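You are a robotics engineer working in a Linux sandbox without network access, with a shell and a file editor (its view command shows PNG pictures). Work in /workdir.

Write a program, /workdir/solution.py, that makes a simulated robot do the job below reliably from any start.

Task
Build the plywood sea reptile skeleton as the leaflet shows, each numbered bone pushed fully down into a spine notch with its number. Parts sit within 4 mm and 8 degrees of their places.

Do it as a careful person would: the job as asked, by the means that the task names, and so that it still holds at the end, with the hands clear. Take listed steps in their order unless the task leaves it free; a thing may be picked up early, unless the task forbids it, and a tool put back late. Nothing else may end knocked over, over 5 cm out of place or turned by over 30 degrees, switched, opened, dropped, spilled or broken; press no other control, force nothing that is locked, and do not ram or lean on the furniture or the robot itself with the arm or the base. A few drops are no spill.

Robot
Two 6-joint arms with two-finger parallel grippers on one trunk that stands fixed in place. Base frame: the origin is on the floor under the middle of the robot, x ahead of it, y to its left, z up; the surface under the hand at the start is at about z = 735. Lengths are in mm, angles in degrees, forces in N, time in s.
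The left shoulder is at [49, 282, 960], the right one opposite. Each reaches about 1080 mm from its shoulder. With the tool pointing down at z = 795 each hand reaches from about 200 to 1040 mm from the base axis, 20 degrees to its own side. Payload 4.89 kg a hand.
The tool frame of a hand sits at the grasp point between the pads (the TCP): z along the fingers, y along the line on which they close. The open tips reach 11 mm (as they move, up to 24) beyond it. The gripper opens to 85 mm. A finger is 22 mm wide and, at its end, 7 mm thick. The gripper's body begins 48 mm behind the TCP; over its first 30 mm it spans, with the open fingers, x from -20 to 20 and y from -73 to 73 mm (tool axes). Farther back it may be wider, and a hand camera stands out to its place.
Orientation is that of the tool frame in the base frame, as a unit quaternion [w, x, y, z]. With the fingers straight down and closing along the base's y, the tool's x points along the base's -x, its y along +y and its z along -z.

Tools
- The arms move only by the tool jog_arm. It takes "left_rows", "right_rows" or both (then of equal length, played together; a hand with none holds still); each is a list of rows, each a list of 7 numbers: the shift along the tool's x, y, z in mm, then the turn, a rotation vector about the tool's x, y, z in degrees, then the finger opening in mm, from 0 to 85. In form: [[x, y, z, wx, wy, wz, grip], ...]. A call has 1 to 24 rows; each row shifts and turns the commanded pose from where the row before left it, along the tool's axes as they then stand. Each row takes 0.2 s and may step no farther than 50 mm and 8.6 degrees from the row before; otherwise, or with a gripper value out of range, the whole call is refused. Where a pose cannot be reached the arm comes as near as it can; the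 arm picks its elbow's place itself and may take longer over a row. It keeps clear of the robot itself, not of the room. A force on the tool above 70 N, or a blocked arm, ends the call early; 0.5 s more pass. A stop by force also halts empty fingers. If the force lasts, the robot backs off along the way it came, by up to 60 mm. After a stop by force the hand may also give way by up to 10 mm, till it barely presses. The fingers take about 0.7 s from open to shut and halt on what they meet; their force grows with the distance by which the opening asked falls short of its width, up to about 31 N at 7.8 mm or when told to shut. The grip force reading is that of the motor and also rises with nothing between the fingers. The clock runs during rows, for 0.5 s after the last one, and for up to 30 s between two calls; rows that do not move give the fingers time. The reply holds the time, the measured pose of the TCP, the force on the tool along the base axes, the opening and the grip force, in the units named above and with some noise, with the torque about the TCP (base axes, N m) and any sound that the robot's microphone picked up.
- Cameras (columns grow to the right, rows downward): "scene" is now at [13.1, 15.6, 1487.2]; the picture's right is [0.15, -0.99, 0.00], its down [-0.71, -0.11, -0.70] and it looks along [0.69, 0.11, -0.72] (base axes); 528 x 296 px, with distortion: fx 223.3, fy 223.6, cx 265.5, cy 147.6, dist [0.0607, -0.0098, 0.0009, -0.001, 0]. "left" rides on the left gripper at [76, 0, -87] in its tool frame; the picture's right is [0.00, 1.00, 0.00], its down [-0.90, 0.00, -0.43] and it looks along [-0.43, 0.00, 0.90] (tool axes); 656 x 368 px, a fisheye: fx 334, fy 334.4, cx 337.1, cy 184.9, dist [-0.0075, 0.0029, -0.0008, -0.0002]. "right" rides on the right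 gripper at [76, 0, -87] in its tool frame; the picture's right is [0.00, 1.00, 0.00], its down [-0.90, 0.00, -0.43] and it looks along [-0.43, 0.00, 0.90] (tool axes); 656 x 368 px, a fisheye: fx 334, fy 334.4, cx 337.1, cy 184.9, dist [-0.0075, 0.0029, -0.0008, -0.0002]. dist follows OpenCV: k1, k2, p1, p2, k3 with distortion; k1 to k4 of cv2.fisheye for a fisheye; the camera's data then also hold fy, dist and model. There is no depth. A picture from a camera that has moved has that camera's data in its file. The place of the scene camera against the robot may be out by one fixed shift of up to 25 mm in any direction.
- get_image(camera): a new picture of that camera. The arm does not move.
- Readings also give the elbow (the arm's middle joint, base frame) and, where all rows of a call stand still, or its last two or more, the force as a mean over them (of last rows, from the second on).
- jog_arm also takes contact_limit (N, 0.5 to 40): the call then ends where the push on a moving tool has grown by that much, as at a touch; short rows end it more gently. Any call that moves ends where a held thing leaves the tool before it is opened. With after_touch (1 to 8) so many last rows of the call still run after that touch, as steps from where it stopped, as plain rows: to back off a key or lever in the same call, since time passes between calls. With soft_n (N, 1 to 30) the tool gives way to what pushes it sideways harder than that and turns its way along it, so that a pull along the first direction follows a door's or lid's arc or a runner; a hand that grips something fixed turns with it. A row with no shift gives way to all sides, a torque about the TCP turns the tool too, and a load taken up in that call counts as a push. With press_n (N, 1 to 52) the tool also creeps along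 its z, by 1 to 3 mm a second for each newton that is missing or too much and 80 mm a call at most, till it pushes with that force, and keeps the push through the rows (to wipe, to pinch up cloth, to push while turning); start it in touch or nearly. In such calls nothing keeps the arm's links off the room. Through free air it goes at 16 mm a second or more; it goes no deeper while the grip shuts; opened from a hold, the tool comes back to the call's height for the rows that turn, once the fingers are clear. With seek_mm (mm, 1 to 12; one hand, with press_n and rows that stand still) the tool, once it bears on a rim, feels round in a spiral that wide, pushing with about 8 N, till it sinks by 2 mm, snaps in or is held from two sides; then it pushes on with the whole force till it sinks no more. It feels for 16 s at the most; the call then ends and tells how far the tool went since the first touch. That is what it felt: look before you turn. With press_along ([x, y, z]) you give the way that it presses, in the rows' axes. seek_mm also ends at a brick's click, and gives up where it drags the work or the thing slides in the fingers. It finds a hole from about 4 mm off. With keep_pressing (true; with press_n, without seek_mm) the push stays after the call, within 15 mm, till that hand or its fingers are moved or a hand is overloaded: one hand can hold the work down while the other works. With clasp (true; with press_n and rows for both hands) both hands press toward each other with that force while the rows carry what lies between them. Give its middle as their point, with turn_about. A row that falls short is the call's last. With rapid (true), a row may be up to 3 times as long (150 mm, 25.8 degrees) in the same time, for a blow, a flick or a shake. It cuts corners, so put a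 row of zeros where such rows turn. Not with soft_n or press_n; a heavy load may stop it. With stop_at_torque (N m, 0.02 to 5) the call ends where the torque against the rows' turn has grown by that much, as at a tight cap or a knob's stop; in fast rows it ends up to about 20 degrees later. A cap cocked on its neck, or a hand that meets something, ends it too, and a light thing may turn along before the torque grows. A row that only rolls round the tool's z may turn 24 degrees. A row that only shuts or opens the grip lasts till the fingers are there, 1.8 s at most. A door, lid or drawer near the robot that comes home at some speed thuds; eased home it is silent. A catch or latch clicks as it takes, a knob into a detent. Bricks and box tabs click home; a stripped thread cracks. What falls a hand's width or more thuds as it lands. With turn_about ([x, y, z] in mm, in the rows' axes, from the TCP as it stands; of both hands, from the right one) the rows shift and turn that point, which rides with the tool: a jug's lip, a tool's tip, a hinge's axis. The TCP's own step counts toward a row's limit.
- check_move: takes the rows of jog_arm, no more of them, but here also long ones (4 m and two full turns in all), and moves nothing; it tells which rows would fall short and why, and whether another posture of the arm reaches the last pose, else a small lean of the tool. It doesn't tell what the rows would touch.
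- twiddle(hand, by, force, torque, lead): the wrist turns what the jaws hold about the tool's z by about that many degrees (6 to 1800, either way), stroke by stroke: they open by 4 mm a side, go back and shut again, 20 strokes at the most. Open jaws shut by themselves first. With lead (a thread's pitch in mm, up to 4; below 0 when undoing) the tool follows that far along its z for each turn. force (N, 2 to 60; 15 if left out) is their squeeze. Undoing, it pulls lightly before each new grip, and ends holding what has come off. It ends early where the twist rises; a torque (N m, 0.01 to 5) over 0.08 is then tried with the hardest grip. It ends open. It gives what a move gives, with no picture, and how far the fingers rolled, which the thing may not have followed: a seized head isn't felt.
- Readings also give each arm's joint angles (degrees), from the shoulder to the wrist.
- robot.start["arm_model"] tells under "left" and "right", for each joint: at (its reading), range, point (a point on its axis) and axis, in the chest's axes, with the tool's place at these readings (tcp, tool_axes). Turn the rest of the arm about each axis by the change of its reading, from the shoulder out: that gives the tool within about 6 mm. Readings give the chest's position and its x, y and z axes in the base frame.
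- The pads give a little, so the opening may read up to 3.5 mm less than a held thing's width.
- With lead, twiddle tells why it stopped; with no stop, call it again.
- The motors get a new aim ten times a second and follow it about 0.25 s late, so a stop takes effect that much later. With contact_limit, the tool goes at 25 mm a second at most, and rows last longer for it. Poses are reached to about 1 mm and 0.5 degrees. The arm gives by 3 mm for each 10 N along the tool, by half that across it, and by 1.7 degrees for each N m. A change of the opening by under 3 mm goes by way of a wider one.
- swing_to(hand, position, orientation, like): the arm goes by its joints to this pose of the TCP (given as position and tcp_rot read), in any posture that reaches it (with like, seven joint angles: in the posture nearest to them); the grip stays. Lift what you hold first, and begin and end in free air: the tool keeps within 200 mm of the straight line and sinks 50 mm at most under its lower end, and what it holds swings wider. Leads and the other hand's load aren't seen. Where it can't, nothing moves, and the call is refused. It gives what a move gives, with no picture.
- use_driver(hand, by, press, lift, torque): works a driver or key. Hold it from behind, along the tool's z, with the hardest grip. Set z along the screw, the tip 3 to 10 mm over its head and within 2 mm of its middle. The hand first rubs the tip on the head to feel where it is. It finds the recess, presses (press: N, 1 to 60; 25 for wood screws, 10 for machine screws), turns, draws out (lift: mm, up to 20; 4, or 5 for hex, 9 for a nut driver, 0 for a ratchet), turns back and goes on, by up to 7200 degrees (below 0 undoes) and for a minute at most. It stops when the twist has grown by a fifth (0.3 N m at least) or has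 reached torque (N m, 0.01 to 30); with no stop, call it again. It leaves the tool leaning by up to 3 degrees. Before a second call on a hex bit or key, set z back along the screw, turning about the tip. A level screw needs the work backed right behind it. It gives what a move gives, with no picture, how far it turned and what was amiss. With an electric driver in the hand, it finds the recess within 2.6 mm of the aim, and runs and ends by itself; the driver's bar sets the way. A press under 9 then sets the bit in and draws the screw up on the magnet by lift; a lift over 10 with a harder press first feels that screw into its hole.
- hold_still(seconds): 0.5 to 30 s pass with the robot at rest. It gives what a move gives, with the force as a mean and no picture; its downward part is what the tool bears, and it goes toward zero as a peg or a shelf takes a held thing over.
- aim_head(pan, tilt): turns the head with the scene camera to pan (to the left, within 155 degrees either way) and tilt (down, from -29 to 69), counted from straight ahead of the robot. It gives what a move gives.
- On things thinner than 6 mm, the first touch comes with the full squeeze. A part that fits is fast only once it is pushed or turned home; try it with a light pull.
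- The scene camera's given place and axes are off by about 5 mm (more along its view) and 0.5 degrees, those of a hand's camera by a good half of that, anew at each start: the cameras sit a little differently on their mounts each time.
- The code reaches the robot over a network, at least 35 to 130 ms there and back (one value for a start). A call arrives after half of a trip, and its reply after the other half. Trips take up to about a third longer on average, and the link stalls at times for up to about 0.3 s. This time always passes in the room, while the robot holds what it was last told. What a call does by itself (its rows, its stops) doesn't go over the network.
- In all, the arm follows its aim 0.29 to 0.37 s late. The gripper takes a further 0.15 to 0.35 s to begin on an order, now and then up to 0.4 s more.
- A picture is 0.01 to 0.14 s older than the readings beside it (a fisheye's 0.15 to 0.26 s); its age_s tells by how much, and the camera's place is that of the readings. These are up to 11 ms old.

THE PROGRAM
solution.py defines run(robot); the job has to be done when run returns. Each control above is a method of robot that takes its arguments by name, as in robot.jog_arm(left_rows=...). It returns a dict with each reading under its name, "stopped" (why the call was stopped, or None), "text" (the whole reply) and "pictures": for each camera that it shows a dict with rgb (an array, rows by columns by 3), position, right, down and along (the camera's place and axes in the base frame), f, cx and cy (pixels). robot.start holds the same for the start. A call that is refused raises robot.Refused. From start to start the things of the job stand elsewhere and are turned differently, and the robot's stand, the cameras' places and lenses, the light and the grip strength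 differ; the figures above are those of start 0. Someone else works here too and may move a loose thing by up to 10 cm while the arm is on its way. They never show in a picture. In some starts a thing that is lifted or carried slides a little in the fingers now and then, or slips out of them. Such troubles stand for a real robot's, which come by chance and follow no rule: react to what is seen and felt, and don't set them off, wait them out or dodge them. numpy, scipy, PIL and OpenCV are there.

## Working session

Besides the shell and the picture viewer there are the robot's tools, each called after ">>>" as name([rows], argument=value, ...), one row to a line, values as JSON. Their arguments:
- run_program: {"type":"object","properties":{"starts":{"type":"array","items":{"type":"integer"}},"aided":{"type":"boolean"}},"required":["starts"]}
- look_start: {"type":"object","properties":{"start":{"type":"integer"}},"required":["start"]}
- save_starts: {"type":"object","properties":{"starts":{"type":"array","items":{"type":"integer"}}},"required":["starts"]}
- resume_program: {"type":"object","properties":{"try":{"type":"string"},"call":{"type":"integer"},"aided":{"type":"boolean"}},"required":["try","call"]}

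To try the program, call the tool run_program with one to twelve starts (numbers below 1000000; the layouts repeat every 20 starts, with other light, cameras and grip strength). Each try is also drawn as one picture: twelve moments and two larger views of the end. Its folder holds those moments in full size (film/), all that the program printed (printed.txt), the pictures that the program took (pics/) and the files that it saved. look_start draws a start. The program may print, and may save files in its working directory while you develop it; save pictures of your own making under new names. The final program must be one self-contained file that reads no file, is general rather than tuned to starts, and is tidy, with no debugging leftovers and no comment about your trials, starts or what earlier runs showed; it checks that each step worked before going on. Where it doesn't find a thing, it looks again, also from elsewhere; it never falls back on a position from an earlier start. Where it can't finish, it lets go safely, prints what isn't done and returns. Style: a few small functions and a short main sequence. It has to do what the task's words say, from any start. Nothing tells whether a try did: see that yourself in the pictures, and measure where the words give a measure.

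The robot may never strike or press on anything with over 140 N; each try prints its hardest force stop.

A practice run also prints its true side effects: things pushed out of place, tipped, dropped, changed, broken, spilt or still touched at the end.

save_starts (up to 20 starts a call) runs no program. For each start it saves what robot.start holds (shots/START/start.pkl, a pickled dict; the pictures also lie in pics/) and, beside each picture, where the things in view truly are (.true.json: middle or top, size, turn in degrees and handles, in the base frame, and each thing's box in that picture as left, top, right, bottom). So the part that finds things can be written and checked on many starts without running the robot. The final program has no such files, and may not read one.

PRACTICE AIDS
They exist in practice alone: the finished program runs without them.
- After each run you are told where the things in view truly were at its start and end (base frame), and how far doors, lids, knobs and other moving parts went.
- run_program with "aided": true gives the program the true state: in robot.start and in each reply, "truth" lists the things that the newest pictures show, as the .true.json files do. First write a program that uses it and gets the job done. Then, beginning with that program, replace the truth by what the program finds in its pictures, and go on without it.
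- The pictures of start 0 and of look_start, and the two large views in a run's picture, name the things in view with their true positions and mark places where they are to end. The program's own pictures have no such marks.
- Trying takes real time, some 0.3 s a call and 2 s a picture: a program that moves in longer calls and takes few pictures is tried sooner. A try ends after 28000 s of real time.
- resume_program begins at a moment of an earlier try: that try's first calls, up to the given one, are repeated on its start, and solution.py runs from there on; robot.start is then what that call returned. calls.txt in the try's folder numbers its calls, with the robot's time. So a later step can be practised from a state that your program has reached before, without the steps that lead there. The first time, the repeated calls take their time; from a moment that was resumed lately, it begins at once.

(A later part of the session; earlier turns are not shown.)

```bash
cd /workdir && ls -la . dev src runs && cat src/a_geom.py
```

```text
.:
total 48
drwxr-xr-x  9 agent agent 4096 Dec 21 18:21 .
drwxr-xr-x 22 root  root  4096 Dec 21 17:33 ..
drwxr-xr-x  2 agent agent 4096 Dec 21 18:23 dev
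drwxr-xr-x  2 agent agent 4096 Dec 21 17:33 pics
drwxr-xr-x 18 agent agent 4096 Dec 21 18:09 runs
drwxr-xr-x 22 agent agent 4096 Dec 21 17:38 shots
-rw-r--r--  1 agent agent 5291 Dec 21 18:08 solution.py
drwxr-xr-x  2 agent agent 4096 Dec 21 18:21 src
drwxr-xr-x  3 agent agent 4096 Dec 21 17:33 start0
drwxr-xr-x  2 agent agent 4096 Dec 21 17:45 v

dev:
total 60
drwxr-xr-x 2 agent agent 4096 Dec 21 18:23 .
drwxr-xr-x 9 agent agent 4096 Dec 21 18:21 ..
-rw-r--r-- 1 agent agent  767 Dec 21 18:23 cal3.pkl
-rw-r--r-- 1 agent agent 2473 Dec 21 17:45 cam.py
-rw-r--r-- 1 agent agent  529 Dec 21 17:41 e1.py
-rw-r--r-- 1 agent agent 1210 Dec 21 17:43 e2.py
-rw-r--r-- 1 agent agent 1588 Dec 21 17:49 e3.py
-rw-r--r-- 1 agent agent 1788 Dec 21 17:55 e4.py
-rw-r--r-- 1 agent agent 2873 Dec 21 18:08 e5.py
-rw-r--r-- 1 agent agent 2418 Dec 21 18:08 lib0.py
-rw-r--r-- 1 agent agent 1886 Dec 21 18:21 m0.py
-rw-r--r-- 1 agent agent  669 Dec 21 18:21 t1.py
-rw-r--r-- 1 agent agent 3169 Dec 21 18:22 t2.py
-rw-r--r-- 1 agent agent  854 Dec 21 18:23 t3.py
-rw-r--r-- 1 agent agent 1858 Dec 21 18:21 vis.py

runs:
total 72
drwxr-xr-x 18 agent agent 4096 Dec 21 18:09 .
drwxr-xr-x  9 agent agent 4096 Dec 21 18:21 ..
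drwxr-xr-x  3 agent agent 4096 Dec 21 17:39 002_start1
drwxr-xr-x  4 agent agent 4096 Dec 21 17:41 003_start16
drwxr-xr-x  4 agent agent 4096 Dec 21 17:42 004_start16
drwxr-xr-x  4 agent agent 4096 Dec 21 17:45 005_start16
drwxr-xr-x  4 agent agent 4096 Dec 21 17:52 006_start0
drwxr-xr-x  4 agent agent 4096 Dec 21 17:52 006_start3
drwxr-xr-x  4 agent agent 4096 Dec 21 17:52 006_start5
drwxr-xr-x  4 agent agent 4096 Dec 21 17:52 006_start9
drwxr-xr-x  4 agent agent 4096 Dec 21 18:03 007_start0
drwxr-xr-x  4 agent agent 4096 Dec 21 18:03 007_start22
drwxr-xr-x  4 agent agent 4096 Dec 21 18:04 007_start27
drwxr-xr-x  4 agent agent 4096 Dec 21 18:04 007_start31
drwxr-xr-x  4 agent agent 4096 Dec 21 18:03 007_start34
drwxr-xr-x  4 agent agent 4096 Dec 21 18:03 007_start38
drwxr-xr-x  4 agent agent 4096 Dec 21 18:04 007_start5
drwxr-xr-x  4 agent agent 4096 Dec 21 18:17 008_start3

src:
total 24
drwxr-xr-x 2 agent agent 4096 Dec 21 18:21 .
drwxr-xr-x 9 agent agent 4096 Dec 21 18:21 ..
-rw-r--r-- 1 agent agent 7141 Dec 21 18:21 a_geom.py
-rw-r--r-- 1 agent agent 6460 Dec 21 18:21 c_vision.py
import cv2
import numpy as np
from scipy.spatial.transform import Rotation

EX, EY, EZ = np.eye(3)
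inv = np.linalg.inv
norm = np.linalg.norm


# ---------------------------------------------------------------- poses (4 x 4 matrices, mm and degrees)

def shift(x=0.0, y=0.0, z=0.0):
    pose = np.eye(4)
    pose[:3, 3] = x, y, z
    return pose


def turn(axis, degrees=1.0):
    pose = np.eye(4)
    pose[:3, :3] = Rotation.from_rotvec(np.multiply(axis, degrees), degrees=True).as_matrix()
    return pose


def frame(origin, x, y, z):
    pose = shift(*origin)
    pose[:3, :3] = np.column_stack([x, y, z])
    return pose


def carry(pose, points):
    return np.asarray(points, float) @ pose[:3, :3].T + pose[:3, 3]


def rotvec(pose):
    return Rotation.from_matrix(pose[:3, :3]).as_rotvec(degrees=True)


def heading(pose):
    return np.degrees(np.arctan2(pose[1, 0], pose[0, 0]))


def unit(vectors):
    return vectors / (norm(vectors, axis=-1, keepdims=True) + 1e-12)


# ---------------------------------------------------------------- shapes

class Prism:
    """An outline in the x-z plane, drawn out along y to a thickness."""

    def __init__(self, outline, thickness, pose=np.eye(4)):
        self.outline = np.array(outline, float)
        if cv2.contourArea(self.outline.astype(np.float32), oriented=True) < 0:
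            self.outline = self.outline[::-1]
        self.half, self.pose, self.back = thickness / 2, pose, inv(pose)
        low, high = self.outline.min(0), self.outline.max(0)
        self.low, self.high = np.insert(low, 1, -self.half), np.insert(high, 1, self.half)
        self.cell, self.corner, self.field = max(0.25, (high - low).max() / 900), low - 12, None

    def flat_distance(self, xz):
        if self.field is None:
            size = np.ceil((self.outline.max(0) + 12 - self.corner) / self.cell).astype(int)
            mask = np.zeros(size[::-1], np.uint8)
            cv2.fillPoly(mask, [np.round((self.outline - self.corner) / self.cell * 16).astype(np.int32)], 1, shift=4)
            spread = [cv2.distanceTransform(m, cv2.DIST_L2, 5) for m in (1 - mask, mask)]
            self.field = (spread[0] - spread[1]).T * self.cell
        at = (xz - self.corner) / self.cell
        index = np.clip(np.round(at), 0, np.array(self.field.shape) - 1).astype(int)
        return self.field[index[..., 0], index[..., 1]] + np.maximum(np.abs(at - index).max(-1) - 0.5, 0) * self.cell

    def distance(self, points):
        local = carry(self.back, points)
        return np.maximum(self.flat_distance(local[..., ::2]), np.abs(local[..., 1]) - self.half)

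    def hides(self, eye, points):
        eye, ray = carry(self.back, eye), carry(self.back, points)
        ray = ray - eye + 1e-9
        a, b = (self.low + 0.1 - eye) / ray, (self.high - 0.1 - eye) / ray
        near = np.maximum(np.minimum(a, b).max(1), 0)
        far = np.minimum(np.maximum(a, b).min(1), 1 - 0.8 / norm(ray, axis=1))
        hit = np.flatnonzero(near < far)
        along = np.linspace(near[hit], far[hit], 12)[..., None]
        hidden = np.zeros(len(points), bool)
        hidden[hit] = (self.flat_distance((eye + along * ray[hit])[..., ::2]) < -0.3).any(0)
        return hidden

    def edges(self, gap):
        """Rows of point, tangent and the normals of the two faces that meet there."""
        rows = []
        ring = np.insert(self.outline, 1, 0, axis=1)
        for before, a, b in zip(np.roll(ring, 1, 0), ring, np.roll(ring, -1, 0)):
            along, earlier = unit(b - a), unit(a - before)
            for side in (-EY, EY):
                rows += [(p + side * self.half, along, side, np.cross(EY, along)) for p in dots(a, b, gap)]
            if self.half > 3 and along @ earlier < 0.75:
                rows += [(p, EY, np.cross(EY, earlier), np.cross(EY, along))
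                         for p in dots(a - EY * self.half, a + EY * self.half, gap)]
        return moved_edges(self.pose, np.array(rows))


def dots(a, b, gap):
    count = max(1, round(norm(b - a) / gap))
    return a + np.outer((np.arange(count) + 0.5) / count, b - a)


def moved_edges(pose, edges):
    edges = edges @ pose[:3, :3].T
    edges[:, 0] += pose[:3, 3]
    return edges


def box(x, y, z):
    return Prism([(x[0], z[0]), (x[1], z[0]), (x[1], z[1]), (x[0], z[1])], abs(y[1] - y[0]), shift(y=np.mean(y)))


def slab(outline, z):
    return Prism(outline, z[1] - z[0], frame((0, 0, np.mean(z)), EX, -EZ, EY))


def mirrored(half):
    return list(half) + [(-x, z) for x, z in half[::-1]]


class Shape:
    """Prisms, and lines printed on them as (closed ring of points, normal)."""

    def __init__(self, prisms, prints=(), gap=1.5):
        self.prisms, self.gap, self.prints, self.cache = prisms, gap, prints, None
        corners = np.vstack([carry(p.pose, np.insert(p.outline, 1, y, axis=1))
                             for p in prisms for y in (-p.half, p.half)])
        self.corners, self.middle = corners, (corners.min(0) + corners.max(0)) / 2
        self.radius = norm(corners - self.middle, axis=1).max()

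    @property
    def edges(self):
        if self.cache is None:
            edges = np.vstack([p.edges(self.gap) for p in self.prisms])
            probes = [edges[:, 0] + 0.7 * (edges[:, i] - 0.5 * edges[:, 5 - i]) for i in (2, 3)]
            edges = edges[(self.distance(probes[0]) > 0) & (self.distance(probes[1]) > 0)]
            lines = [(p, unit(b - a), normal, normal) for ring, normal in self.prints
                     for a, b in zip(ring, np.roll(ring, -1, 0)) for p in dots(a, b, self.gap)]
            self.cache = np.vstack([edges, np.reshape(lines, (-1, 4, 3))])
        return self.cache

    def distance(self, points):
        return np.min([p.distance(points) for p in self.prisms], axis=0)


class Body:
    def __init__(self, shape, pose):
        self.shape, self.pose = shape, pose

    @property
    def middle(self):
        return carry(self.pose, self.shape.middle)

    def distance(self, points):
        return self.shape.distance(carry(inv(self.pose), points))

    def hides(self, eye, points):
        back = inv(self.pose)
        eye, points = carry(back, eye), carry(back, points)
        return np.any([p.hides(eye, points) for p in self.shape.prisms], axis=0)


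def tip_reach(opening):
    return np.interp(opening, [0, 22, 40, 60, 85], [24, 24, 22.4, 18.8, 10.7])


def hand_shape(opening):
    """The gripper and its wrist in the tool frame."""
    h, tip = opening / 2, tip_reach(opening)
    across = frame((0, 0, 0), EY, -EX, EZ)
    prisms = [box((-20, 20), (-42, 42), (-80, -48)), box((-40, 40), (-45, 45), (-230, -80))]
    for s in (1, -1):
        prisms += [Prism([(s * y, z) for y, z in outline], width, across) for width, outline in (
            (22, [(h, tip), (h + 7, tip), (h + 7, tip - 38), (h, tip - 38)]),
            (15, [(h + 7, tip - 5), (h + 12, tip - 5), (h + 13.5, tip - 40), (h + 7, tip - 40)]),
            (30, [(h + 1, tip - 38), (h + 14, tip - 39), (h + 31, tip - 46), (66 + h / 6, -68), (66, -92), (8, -92)]),
            (39, [(h + 1, tip - 62), (h + 18, tip - 62), (28, -85), (6, -85)]))]
    return Shape(prisms, gap=5)
```

```bash
cd /workdir && cat src/c_vision.py && cat dev/lib0.py && cat dev/vis.py && cat dev/m0.py && cat dev/cam.py
```

```text
# ---------------------------------------------------------------- pictures, and fitting shapes to their edges

def lookup(image, at):
    flat = np.ascontiguousarray(at, np.float32).reshape(-1, 2)
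    rows = np.pad(flat, ((0, -len(flat) % 1024), (0, 0))).reshape(-1, 1024, 2)
    found = cv2.remap(image, rows, None, cv2.INTER_LINEAR)
    return found.reshape(-1, *image.shape[2:])[:len(flat)].reshape(at.shape[:-1] + image.shape[2:])


class View:
    """A picture. Its camera stands at holder @ mount[0]; the mount is shared by all pictures of a camera."""

    def __init__(self, picture, holder, mount, blockers=()):
        self.data, self.holder, self.mount, self.blockers = picture, holder, mount, list(blockers)
        self.rgb = np.asarray(picture["rgb"])
        smooth = cv2.GaussianBlur(self.rgb.astype(np.float32), (0, 0), 0.7)
        light = np.sqrt(cv2.GaussianBlur(smooth.mean(2), (0, 0), 3) + 8)[..., None]
        self.slopes = [cv2.Scharr(smooth, cv2.CV_32F, dx, 1 - dx) / 32 / light for dx in (1, 0)]

    @property
    def pose(self):
        return self.holder @ self.mount[0]

    def project(self, points):
        x, y, z = np.moveaxis(carry(inv(self.pose), points), -1, 0)
        k, r = self.data["dist"], np.hypot(x, y) + 1e-9
        if self.data["model"] == "fisheye":
            a = np.arctan2(r, z)
            scale = a * (1 + a * a * (k[0] + a * a * (k[1] + a * a * (k[2] + a * a * k[3])))) / r
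        else:
            a = np.minimum(r / np.maximum(z, 1e-3), 1.8)
            scale = a * (1 + a * a * (k[0] + a * a * (k[1] + a * a * k[4]))) / r
        return np.stack([self.data["f"] * x * scale + self.data["cx"], self.data["fy"] * y * scale + self.data["cy"]], -1)

    def shows(self, points, scene=()):
        at = self.project(points)
        seen = ((at > 4) & (at < np.array(self.rgb.shape[1::-1]) - 5)).all(-1)
        seen &= norm(at - (self.data["cx"], self.data["cy"]), axis=-1) < 0.5 * self.rgb.shape[1]
        for body in self.blockers + list(scene):
            if seen.any():
                seen[seen] = ~body.hides(self.pose[:3, 3], points[seen])
        return seen

    def visible_edges(self, body, scene=()):
        edges = moved_edges(body.pose, body.shape.edges)
        sight = unit(self.pose[:3, 3] - edges[:, 0])
        facing = np.einsum("nij,nj->ni", edges[:, 1:], sight)
        edges = edges[(facing[:, 1:].max(1) > 0.05) & (np.abs(facing[:, 0]) < 0.95)]
        return edges[self.shows(edges[:, 0], [body] + [b for b in scene if b is not body])]

    def across(self, edges):
        """Where the edge points appear, and the picture's direction across them."""
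        at = self.project(edges[..., 0, :])
        along = unit(self.project(edges[..., 0, :] + edges[..., 1, :]) - at)
        return at, along[..., ::-1] * (1, -1)

    def strength(self, at, normal):
        """How much of an edge with this normal lies at these pixels, from 0 to 1."""
        gx, gy = (lookup(slope, at) for slope in self.slopes)
        nx, ny = normal[..., :1], normal[..., 1:]
        power = ((gx * nx + gy * ny) ** 2).sum(-1)
        return np.sqrt(power) * (power / ((gx * gx + gy * gy).sum(-1) + 1e-9)) ** 2

    def nearest_edges(self, edges, reach):
        """For each model edge point: how many pixels off the likeliest edge of the picture lies, and its weight."""
        at, normal = self.across(edges)
        steps = np.arange(-2 * reach - 1, 2 * reach + 1.1, 0.5)
        line = self.strength(at[:, None] + steps[:, None] * normal[:, None], normal[:, None])
        left, mid, right = line[:, :-2], line[:, 1:-1], line[:, 2:]
        offset = steps[1:-1] + 0.25 * (right - left) / np.maximum(2 * mid - left - right, 1e-6)
        weight = ((mid > left) & (mid >= right)) * mid ** 2 / (mid ** 2 + EDGE ** 2) * np.exp(-0.5 * (offset / reach) ** 2)
        best = np.arange(len(at)), weight.argmax(1)
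        return np.where(weight[best] > 0, offset[best], 0), weight[best], normal


EDGE = 0.4


def twist(delta, about):
    return shift(*(about + delta[:3])) @ turn(delta[3:]) @ shift(*-about)


def sensitivity(view, points, normal):
    """Pixels across the edge for each mm that a point moves."""
    at = view.project(points)
    return np.column_stack([((view.project(points + 0.1 * e) - at) * normal).sum(1) * 10 for e in np.eye(3)])


def motion_rows(pull, points, pose, about):
    pull, arm = pull @ pose[:3, :3], carry(inv(pose), points) - about
    return np.hstack([pull, np.radians(np.cross(arm, pull))])


def fit(views, bodies, leeway, scene=(), reaches=(6, 4, 2.5, 1.5, 1, 1), mount_leeway=0.0):
    """Moves the bodies (and the views' camera mount) till their edges lie on those of the pictures.

    leeway is how far a body may be off along and about its own axes. Returns the share of edges that match."""
    spread = np.concatenate([np.tile(leeway, len(bodies)), np.broadcast_to(mount_leeway, 6)])
    prior, total = 1 / np.maximum(spread, 1e-4) ** 2, np.zeros(len(spread))
    pairs = [(view, k, view.visible_edges(body, list(scene) + bodies)) for view in views for k, body in enumerate(bodies)]
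    pairs = [(view, k, moved_edges(inv(bodies[k].pose), edges)) for view, k, edges in pairs if len(edges) > 8]
    weights = [np.zeros(1)]
    for reach in np.repeat(reaches, 2) if pairs else ():
        normal_matrix, right_side, weights = np.diag(prior), -prior * total, []
        for view, k, local in pairs:
            edges = moved_edges(bodies[k].pose, local)
            offset, weight, normal = view.nearest_edges(edges, reach)
            pull = sensitivity(view, edges[:, 0], normal)
            rows = np.hstack([motion_rows(pull, edges[:, 0], bodies[k].pose, bodies[k].shape.middle),
                              -motion_rows(pull, edges[:, 0], view.pose, np.zeros(3))])
            index = np.r_[6 * k:6 * k + 6, len(spread) - 6:len(spread)]
            trust = weight / (reach * reach + 2 * offset ** 2)
            normal_matrix[np.ix_(index, index)] += rows.T @ (rows * trust[:, None])
            right_side[index] += rows.T @ (offset * trust)
            weights.append(weight)
        step = np.linalg.solve(normal_matrix, right_side)
        total += step
        for body, delta in zip(bodies, step.reshape(-1, 6)):
            body.pose = body.pose @ twist(delta, body.shape.middle)
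        if np.any(mount_leeway):
            views[0].mount[0] = views[0].mount[0] @ twist(step[-6:], np.zeros(3))
    return np.concatenate(weights).mean()
import numpy as np, cv2, time, pickle
from scipy.spatial.transform import Rotation as Rot
DOWN = np.array([[-1.,0,0],[0,1,0],[0,0,-1]])
def rz(a): return Rot.from_euler('z',a,degrees=True).as_matrix()
def ry(a): return Rot.from_euler('y',a,degrees=True).as_matrix()
def rx(a): return Rot.from_euler('x',a,degrees=True).as_matrix()
def quat(q): return Rot.from_quat([q[1],q[2],q[3],q[0]]).as_matrix()
class Arm:
    def __init__(s,robot,side):
        s.robot,s.side=robot,side
        s.read(robot.start); s.grip=85. if s.width>80 else 0.
        s.cp,s.cR=s.p.copy(),s.R.copy()
    def read(s,r):
        s.r=r; k=s.side
        s.p=np.array(r[k+'_position'],float); s.R=quat(r[k+'_tcp_rot']); s.F=np.array(r[k+'_force'],float); s.width=r[k+'_width']; s.T=np.array(r[k+'_wrist_torque']); s.J=r[k+'_joint angles']
    def rows(s,p,R,grip,step,turn):
        rv=Rot.from_matrix(s.cR.T@R).as_rotvec(degrees=True)
        n=max(1,int(np.ceil(max(np.linalg.norm(p-s.cp)/step,np.linalg.norm(rv)/turn))))
        out=[];Rk=s.cR
        for i in range(n):
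            out.append([*(Rk.T@(p-s.cp)/n),*(rv/n),grip]); Rk=Rk@Rot.from_rotvec(rv/n,degrees=True).as_matrix()
        return [[float(v) for v in r] for r in out]
    def go(s,p=None,R=None,grip=None,step=40,turn=8,still=0,**kw):
        p=s.cp if p is None else np.array(p,float); R=s.cR if R is None else R
        if grip is not None: s.grip=grip
        rows=s.rows(p,R,s.grip,step,turn)+[[0,0,0,0,0,0,s.grip]]*still
        for i in range(0,len(rows),24):
            r=s.robot.jog_arm(**{s.side+'_rows':rows[i:i+24]},**kw); s.read(r)
            if r['stopped']:
                s.cp,s.cR=s.p.copy(),s.R.copy(); return r
        s.cp,s.cR=p.copy(),R.copy()
        return r
    def pic(s,name=None):
        r=s.robot.get_image(camera=s.side); P=r['pictures'][s.side]
        if name: pickle.dump(dict(P,tcp=s.p,tR=s.R,truth=r.get('truth'),width=s.width),open(name+'.pkl','wb'))
        return P
    def show(s,t=''):
        print(t,'p',s.p.round(2),'cmd',s.cp.round(2),'rot err',Rot.from_matrix(s.cR.T@s.R).as_rotvec(degrees=True).round(2),'F',s.F,'T',s.T,'w',s.width,'stop',s.r['stopped'],'t',s.r['time'])
def campose(c,pitch,yaw=0):
    R=rz(yaw)@ry(-pitch)@DOWN
    return np.array(c)-R@np.array([76,0,-87.]),R
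def exact(A,p,R=None,**k):
    A.go(p,R,**k); R=A.cR if R is None else R
    A.go(A.cp+p-A.p,R@A.R.T@A.cR,still=1); A.cp,A.cR=np.array(p,float),R
import sys,pickle; sys.path.insert(0,'/workdir/dev')
from cam import save,bright,grid,load
exec(open('/workdir/src/a_geom.py').read()); exec(open('/workdir/src/c_vision.py').read())
np.set_printoptions(suppress=True,precision=2,linewidth=170)
c_,s_=np.cos(np.radians(25.5)),np.sin(np.radians(25.5))
NOM=frame((76.3,0,-86.6),EY,(-c_,0,-s_),(-s_,0,c_))
def ortho(M):
    M=M.copy(); u,_,v=np.linalg.svd(M[:3,:3]); M[:3,:3]=u@v; return M
def campose(P): return ortho(frame(P['position'],P['right'],P['down'],P['along']))
def mkview(P,mount,src='cam'):
    tool=campose(P)@inv(NOM)
    if src=='tcp': tool=frame(P['tcp'],*P['tR'].T)
    if src=='mix': tool=frame(P['tcp'],*tool[:3,:3].T)
    return View(P,tool,mount,[Body(hand_shape(P['width']),tool)])
def overlay(v,bodies,scene=(),k=2,flip=True,crop=True,g=0.6):
    im=cv2.resize(bright(v.rgb,g),None,fx=k,fy=k,interpolation=cv2.INTER_CUBIC); A=[]
    for b in bodies:
        e=v.visible_edges(b,list(scene)+list(bodies))
        if len(e)==0: continue
        o,w,n=v.nearest_edges(e,1.0); at=(v.project(e[:,0])+0.5)*k-0.5; A.append(at)
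        for p,ww in zip(at,w): cv2.circle(im,tuple(int(x) for x in np.round(p)),0 if k<3 else 1,(0,255,0) if ww>0.3 else (255,0,0),-1)
    if crop and A:
        A=np.vstack(A); l=np.maximum(A.min(0)-15*k,0).astype(int); h=(A.max(0)+15*k).astype(int); im=im[l[1]:h[1],l[0]:h[0]]
    return im[::-1,::-1] if flip else im
def sheet(ims,out='/workdir/v/a.png',W=1600):
    rows=[];cur=[];w=0
    for im in ims:
        im=im[:,:W]
        if w+im.shape[1]>W and cur: rows.append(cur);cur=[];w=0
        cur.append(im);w+=im.shape[1]
    rows.append(cur); out_=[]
    for r in rows:
        H=max(i.shape[0] for i in r); x=np.hstack([np.pad(i,((0,H-i.shape[0]),(0,0),(0,0))) for i in r]); out_.append(np.pad(x,((0,0),(0,W-x.shape[1]),(0,0))))
    save(out,np.vstack(out_))
def tab(h): return [(5,h),(7,h-2)]
def slot(b,t): return [(3.7,b),(2.2,b+1.5),(2.2,t)]
HALF=dict(
 flipper=tab(68)+[(7,52),(20,47.5),(35,38.5),(60,31),(78,17),(86,0),(74,0),(60,2.5),(44,12.5),(30,27),(12,30),(9,25)]+slot(25,40),
 tail=tab(40)+[(7,24),(14,11),(14,0)]+slot(0,12),
 neck=tab(43)+[(7,27),(12,19),(22,13),(23,6),(16,0)]+slot(0,15),
 stand=[(2.2,94),(2.2,101.5),(3.7,103),(11,103),(11,45),(20,23),(20,2),(18,0)],
 rib6=tab(89)+[(7,73),(22,66.5),(37,55),(47.5,38),(51,17.5),(47,0),(41,0),(43.5,17.5),(37,42),(22,56.5),(9,58),(9,46)]+slot(46,61),
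 rib5=tab(80)+[(7,64),(17,59),(32,48.5),(40.5,34),(44,15),(40,0),(34,0),(36.5,15),(31.5,37),(19,48.5),(9,50),(9,37)]+slot(37,52),
 rib4=tab(71)+[(7,55),(13,51.5),(27,42),(34,29),(37,12.5),(33,0),(27,0),(29.5,12.5),(25.5,31),(15,40),(9,41),(9,28)]+slot(28,43),
 rib3=tab(62)+[(7,46),(10,43),(21.5,34),(27.5,23),(30,10),(26,0),(20,0),(22,10),(19.5,23.5),(11,31.5),(9,32),(9,19)]+slot(19,34))
NX=[166,142,118,90,66,44,22,0,-22,-44,-66,-90,-118,-144]; NB=[56,46,36,27,24,25,26,27,26,25,24,22,20,19]
NT=[(67,64),(57,54),(46.5,44),(37,35.5),(33.5,33),(33.7,34),(34.7,35),(36,36),(35,35),(34,34),(33,33),(31.5,31.3),(29.5,29.3),(28,27.5)]
def spine_outline():
    o=[(208,66),(208,87),(206,89),(194,89),(192,87),(192,74)]
    for x,b,(t1,t2) in zip(NX,NB,NT): o+=[(x+3.7,t1),(x+2.2,t1-2),(x+2.2,b),(x-2.2,b),(x-2.2,t2-1.2),(x-3.7,t2)]
    return o+[(-160,26),(-190,17),(-194,12),(-144,2.5),(-100,0),(86,0),(203,60)]
def plinth(th=13,r=22,ox=9,oy=28,ix=3.75,iy=22.2,sx=55):
    ring=[(sx_*(110-r)+r*np.cos(a),sy*(55-r)+r*np.sin(a)) for k,(sx_,sy) in enumerate([(1,1),(-1,1),(-1,-1),(1,-1)]) for a in np.radians(np.linspace(0,90,7)+90*k)]
    P=[slab(ring,(0,th))]
    for x in (-sx,sx):
        for s in (1,-1):
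            P+=[box(sorted((x+s*ix,x+s*ox)),(-iy,iy),(th,25)),box((x-ox,x+ox),(s*iy,s*oy),(th,25))]
    return Shape(P,gap=2)
import numpy as np, cv2, pickle
def project(P,X):
    X=np.asarray(X,float); d=X-np.asarray(P['position'])
    x=d@np.asarray(P['right']); y=d@np.asarray(P['down']); z=d@np.asarray(P['along'])
    k=P['dist']
    if P['model']=='fisheye':
        r=np.hypot(x,y)+1e-12; th=np.arctan2(r,z); t2=th*th
        s=th*(1+t2*(k[0]+t2*(k[1]+t2*(k[2]+t2*k[3]))))/r
        u,v=x*s,y*s
    else:
        a,b=x/z,y/z; r2=a*a+b*b; s=1+r2*(k[0]+r2*(k[1]+r2*k[4]))
        u=a*s+2*k[2]*a*b+k[3]*(r2+2*a*a); v=b*s+k[2]*(r2+2*b*b)+2*k[3]*a*b
    return np.stack([P['f']*u+P['cx'],P['fy']*v+P['cy']],-1)
def rays(P,uv):
    uv=np.asarray(uv,float); sh=uv.shape[:-1]
    K=np.array([[P['f'],0,P['cx']],[0,P['fy'],P['cy']],[0,0,1]])
    if P['model']=='fisheye': n=cv2.fisheye.undistortPoints(uv.reshape(-1,1,2),K,np.array(P['dist'],float))
    else: n=cv2.undistortPoints(uv.reshape(-1,1,2),K,np.array(P['dist'],float))
    n=n.reshape(-1,2); d=n[:,:1]*np.asarray(P['right'])+n[:,1:]*np.asarray(P['down'])+np.asarray(P['along'])
    return (d/np.linalg.norm(d,axis=1,keepdims=True)).reshape(*sh,3)
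def rectify(P,o,a,b,ar,br,res,interp=cv2.INTER_CUBIC):
    """image of plane o + u*a + v*b; columns u, rows v"""
    u=np.arange(ar[0],ar[1],res); v=np.arange(br[0],br[1],res)
    X=np.asarray(o,float)+u[None,:,None]*np.asarray(a,float)+v[:,None,None]*np.asarray(b,float)
    m=project(P,X).astype(np.float32)
    return cv2.remap(P['rgb'],m[...,0],m[...,1],interp)
def load(f): return pickle.load(open(f,'rb'))
def save(f,im): cv2.imwrite(f,np.ascontiguousarray(im[...,::-1]) if im.ndim==3 else im)
def grid(im,ar,br,res,step=10,flip=True):
    im=np.ascontiguousarray(im[::-1] if flip else im).copy(); H,W=im.shape[:2]
    ov=im.copy()
    for u in np.arange(np.ceil(ar[0]/step)*step,ar[1],step):
        x=int(round((u-ar[0])/res)); cv2.line(ov,(x,0),(x,H),(0,255,255),1)
    for v in np.arange(np.ceil(br[0]/step)*step,br[1],step):
        y=int(round((v-br[0])/res)); y=H-1-y if flip else y; cv2.line(ov,(0,y),(W,y),(0,255,255),1)
    im=cv2.addWeighted(im,0.75,ov,0.25,0)
    for u in np.arange(np.ceil(ar[0]/step)*step,ar[1],step):
        x=int(round((u-ar[0])/res)); cv2.putText(im,str(int(u)),(x-10,12),0,0.38,(255,0,255),1)
    for v in np.arange(np.ceil(br[0]/step)*step,br[1],step):
        y=int(round((v-br[0])/res)); y=H-1-y if flip else y; cv2.putText(im,str(int(v)),(0,y+4),0,0.38,(255,0,255),1)
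    return im
def bright(im,g=0.7): return (255*(im/255.)**g).astype(np.uint8)
```

```bash
cd /workdir && ls start0/pics runs/008_start3 runs/008_start3/* | head -120; cat shots/0/pics/000_scene.true.json 2>/dev/null | head -c 2500; ls shots/0 shots/0/pics
```

```text
runs/008_start3/calls.txt
runs/008_start3/film.png
runs/008_start3/flipper0.pkl
runs/008_start3/flipper1.pkl
runs/008_start3/flipper_own.pkl
runs/008_start3/flipper_tool.pkl
runs/008_start3/g0.pkl
runs/008_start3/g0_tool.pkl
runs/008_start3/g14.pkl
runs/008_start3/g14_tool.pkl
runs/008_start3/g30.pkl
runs/008_start3/g30_tool.pkl
runs/008_start3/g85.pkl
runs/008_start3/g85_tool.pkl
runs/008_start3/gs.pkl
runs/008_start3/gs_tool.pkl
runs/008_start3/log.txt
runs/008_start3/neck0.pkl
runs/008_start3/neck1.pkl
runs/008_start3/neck_own.pkl
runs/008_start3/neck_tool.pkl
runs/008_start3/pl0.pkl
runs/008_start3/pl1.pkl
runs/008_start3/pl2.pkl
runs/008_start3/pl3.pkl
runs/008_start3/pl4.pkl
runs/008_start3/pl5.pkl
runs/008_start3/pl6.pkl
runs/008_start3/pl7.pkl
runs/008_start3/printed.txt
runs/008_start3/rib30.pkl
runs/008_start3/rib31.pkl
runs/008_start3/rib3_own.pkl
runs/008_start3/rib3_tool.pkl
runs/008_start3/rib40.pkl
runs/008_start3/rib41.pkl
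runs/008_start3/rib4_own.pkl
runs/008_start3/rib4_tool.pkl
runs/008_start3/rib50.pkl
runs/008_start3/rib51.pkl
runs/008_start3/rib5_own.pkl
runs/008_start3/rib5_tool.pkl
runs/008_start3/rib60.pkl
runs/008_start3/rib61.pkl
runs/008_start3/rib6_own.pkl
runs/008_start3/rib6_tool.pkl
runs/008_start3/sk0.pkl
runs/008_start3/sk1.pkl
runs/008_start3/sk2.pkl
runs/008_start3/solution.py
runs/008_start3/sp0.pkl
runs/008_start3/sp1.pkl
runs/008_start3/sp2.pkl
runs/008_start3/sp3.pkl
runs/008_start3/sp4.pkl
runs/008_start3/sp5.pkl
runs/008_start3/sp6.pkl
runs/008_start3/stand0.pkl
runs/008_start3/stand1.pkl
runs/008_start3/stand_own.pkl
runs/008_start3/stand_tool.pkl
runs/008_start3/tail0.pkl
runs/008_start3/tail1.pkl
runs/008_start3/tail_own.pkl
runs/008_start3/tail_tool.pkl

runs/008_start3:
calls.txt
film
film.png
flipper0.pkl
flipper1.pkl
flipper_own.pkl
flipper_tool.pkl
g0.pkl
g0_tool.pkl
g14.pkl
g14_tool.pkl
g30.pkl
g30_tool.pkl
g85.pkl
g85_tool.pkl
gs.pkl
gs_tool.pkl
log.txt
neck0.pkl
neck1.pkl
neck_own.pkl
neck_tool.pkl
pics
pl0.pkl
pl1.pkl
pl2.pkl
pl3.pkl
pl4.pkl
pl5.pkl
pl6.pkl
pl7.pkl
printed.txt
rib30.pkl
rib31.pkl
rib3_own.pkl
rib3_tool.pkl
rib40.pkl
rib41.pkl
rib4_own.pkl
rib4_tool.pkl
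rib50.pkl
rib51.pkl
rib5_own.pkl
rib5_tool.pkl
rib60.pkl
rib61.pkl
rib6_own.pkl
rib6_tool.pkl
sk0.pkl
sk1.pkl
sk2.pkl
solution.py
sp0.pkl
{"time_s": 0.0, "things": [{"name": "dark plinth", "centre": [687.0, 156.0, 756.0], "size": [220.0, 110.0, 25.0], "yaw": -97.0, "tilt": 0, "foot_top_z": [744.0, 769.0], "box": [235, 138, 287, 165]}, {"name": "forked stand", "centre": [854.0, 381.0, 795.0], "size": [40.0, 4.0, 103.0], "yaw": -90.0, "tilt": 0, "foot_top_z": [744.0, 847.0], "box": [217, 106, 226, 122]}, {"name": "forked stand", "centre": [854.0, 466.0, 795.0], "size": [40.0, 4.0, 103.0], "yaw": -90.0, "tilt": 0, "foot_top_z": [744.0, 847.0], "box": [199, 105, 210, 121]}, {"name": "long spine", "centre": [853.0, 87.0, 788.0], "size": [402.0, 4.0, 89.0], "yaw": -90.0, "tilt": 0, "foot_top_z": [744.0, 833.0], "box": [239, 110, 322, 132]}, {"name": "neck bone", "centre": [602.0, -218.0, 765.0], "size": [46.0, 4.0, 43.0], "yaw": -90.0, "tilt": 0, "foot_top_z": [744.0, 787.0], "box": [343, 170, 356, 177]}, {"name": "neck bone", "centre": [604.0, 467.0, 765.0], "size": [46.0, 4.0, 43.0], "yaw": -90.0, "tilt": 0, "foot_top_z": [744.0, 787.0], "box": [181, 151, 191, 158]}, {"name": "neck bone", "centre": [664.0, 372.0, 765.0], "size": [46.0, 4.0, 43.0], "yaw": -90.0, "tilt": 0, "foot_top_z": [744.0, 787.0], "box": [207, 144, 217, 150]}, {"name": "flipper pair", "centre": [789.0, 422.0, 778.0], "size": [172.0, 4.0, 68.0], "yaw": -90.0, "tilt": 0, "foot_top_z": [744.0, 812.0], "box": [194, 120, 227, 132]}, {"name": "flipper pair", "centre": [724.0, 422.0, 778.0], "size": [172.0, 4.0, 68.0], "yaw": -90.0, "tilt": 0, "foot_top_z": [744.0, 812.0], "box": [189, 129, 224, 142]}, {"name": "smallest rib", "centre": [662.0, -308.0, 775.0], "size": [60.0, 4.0, 62.0], "yaw": -90.0, "tilt": 0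, "foot_top_z": [744.0, 806.0], "box": [363, 158, 379, 169]}, {"name": "smallest rib", "centre": [664.0, 467.0, 775.0], "size": [60.0, 4.0, 62.0], "yaw": -90.0, "tilt": 0, "foot_top_z": [744.0, 806.0], "box": [185, 138, 198, 148]}, {"name": "small rib", "centre": [727.0, -208.0, 779.0], "size": [74.0, 4.0, 71.0], "yaw": -90.0, "tilt": 0, "foot_top_z": [744.0, 815.0], "box": [335, 142, 354, 154]}, {"name": "small rib", "centre": [792.0, -303.0, 779.0], "size": [74.0, 4.0, 71.0], "yaw": -90.0, "tilt": 0, "foot_top_z": [744.0, 815.0], "box": [356, 134, 374, 144]}, {"name": "large rib", "centre": [727.0, -303.0, 784.0], "size": [88.0, 4.0, 80.0], "yaw": -90.0, "tilt": 0, "foot_top_z": [744.0, 824.0], "box": [356, 143, 379, 156]}, {"name": "large rib", "centre": [852.0, -199.0, 784.0], "size": [88.0, 4.0, 80.0], "yaw": -90.0, "tiltshots/0:
pics
start.pkl

shots/0/pics:
000_left.json
000_left.png
000_left.true.json
000_right.json
000_right.png
000_right.true.json
000_scene.json
000_scene.png
000_scene.true.json
```

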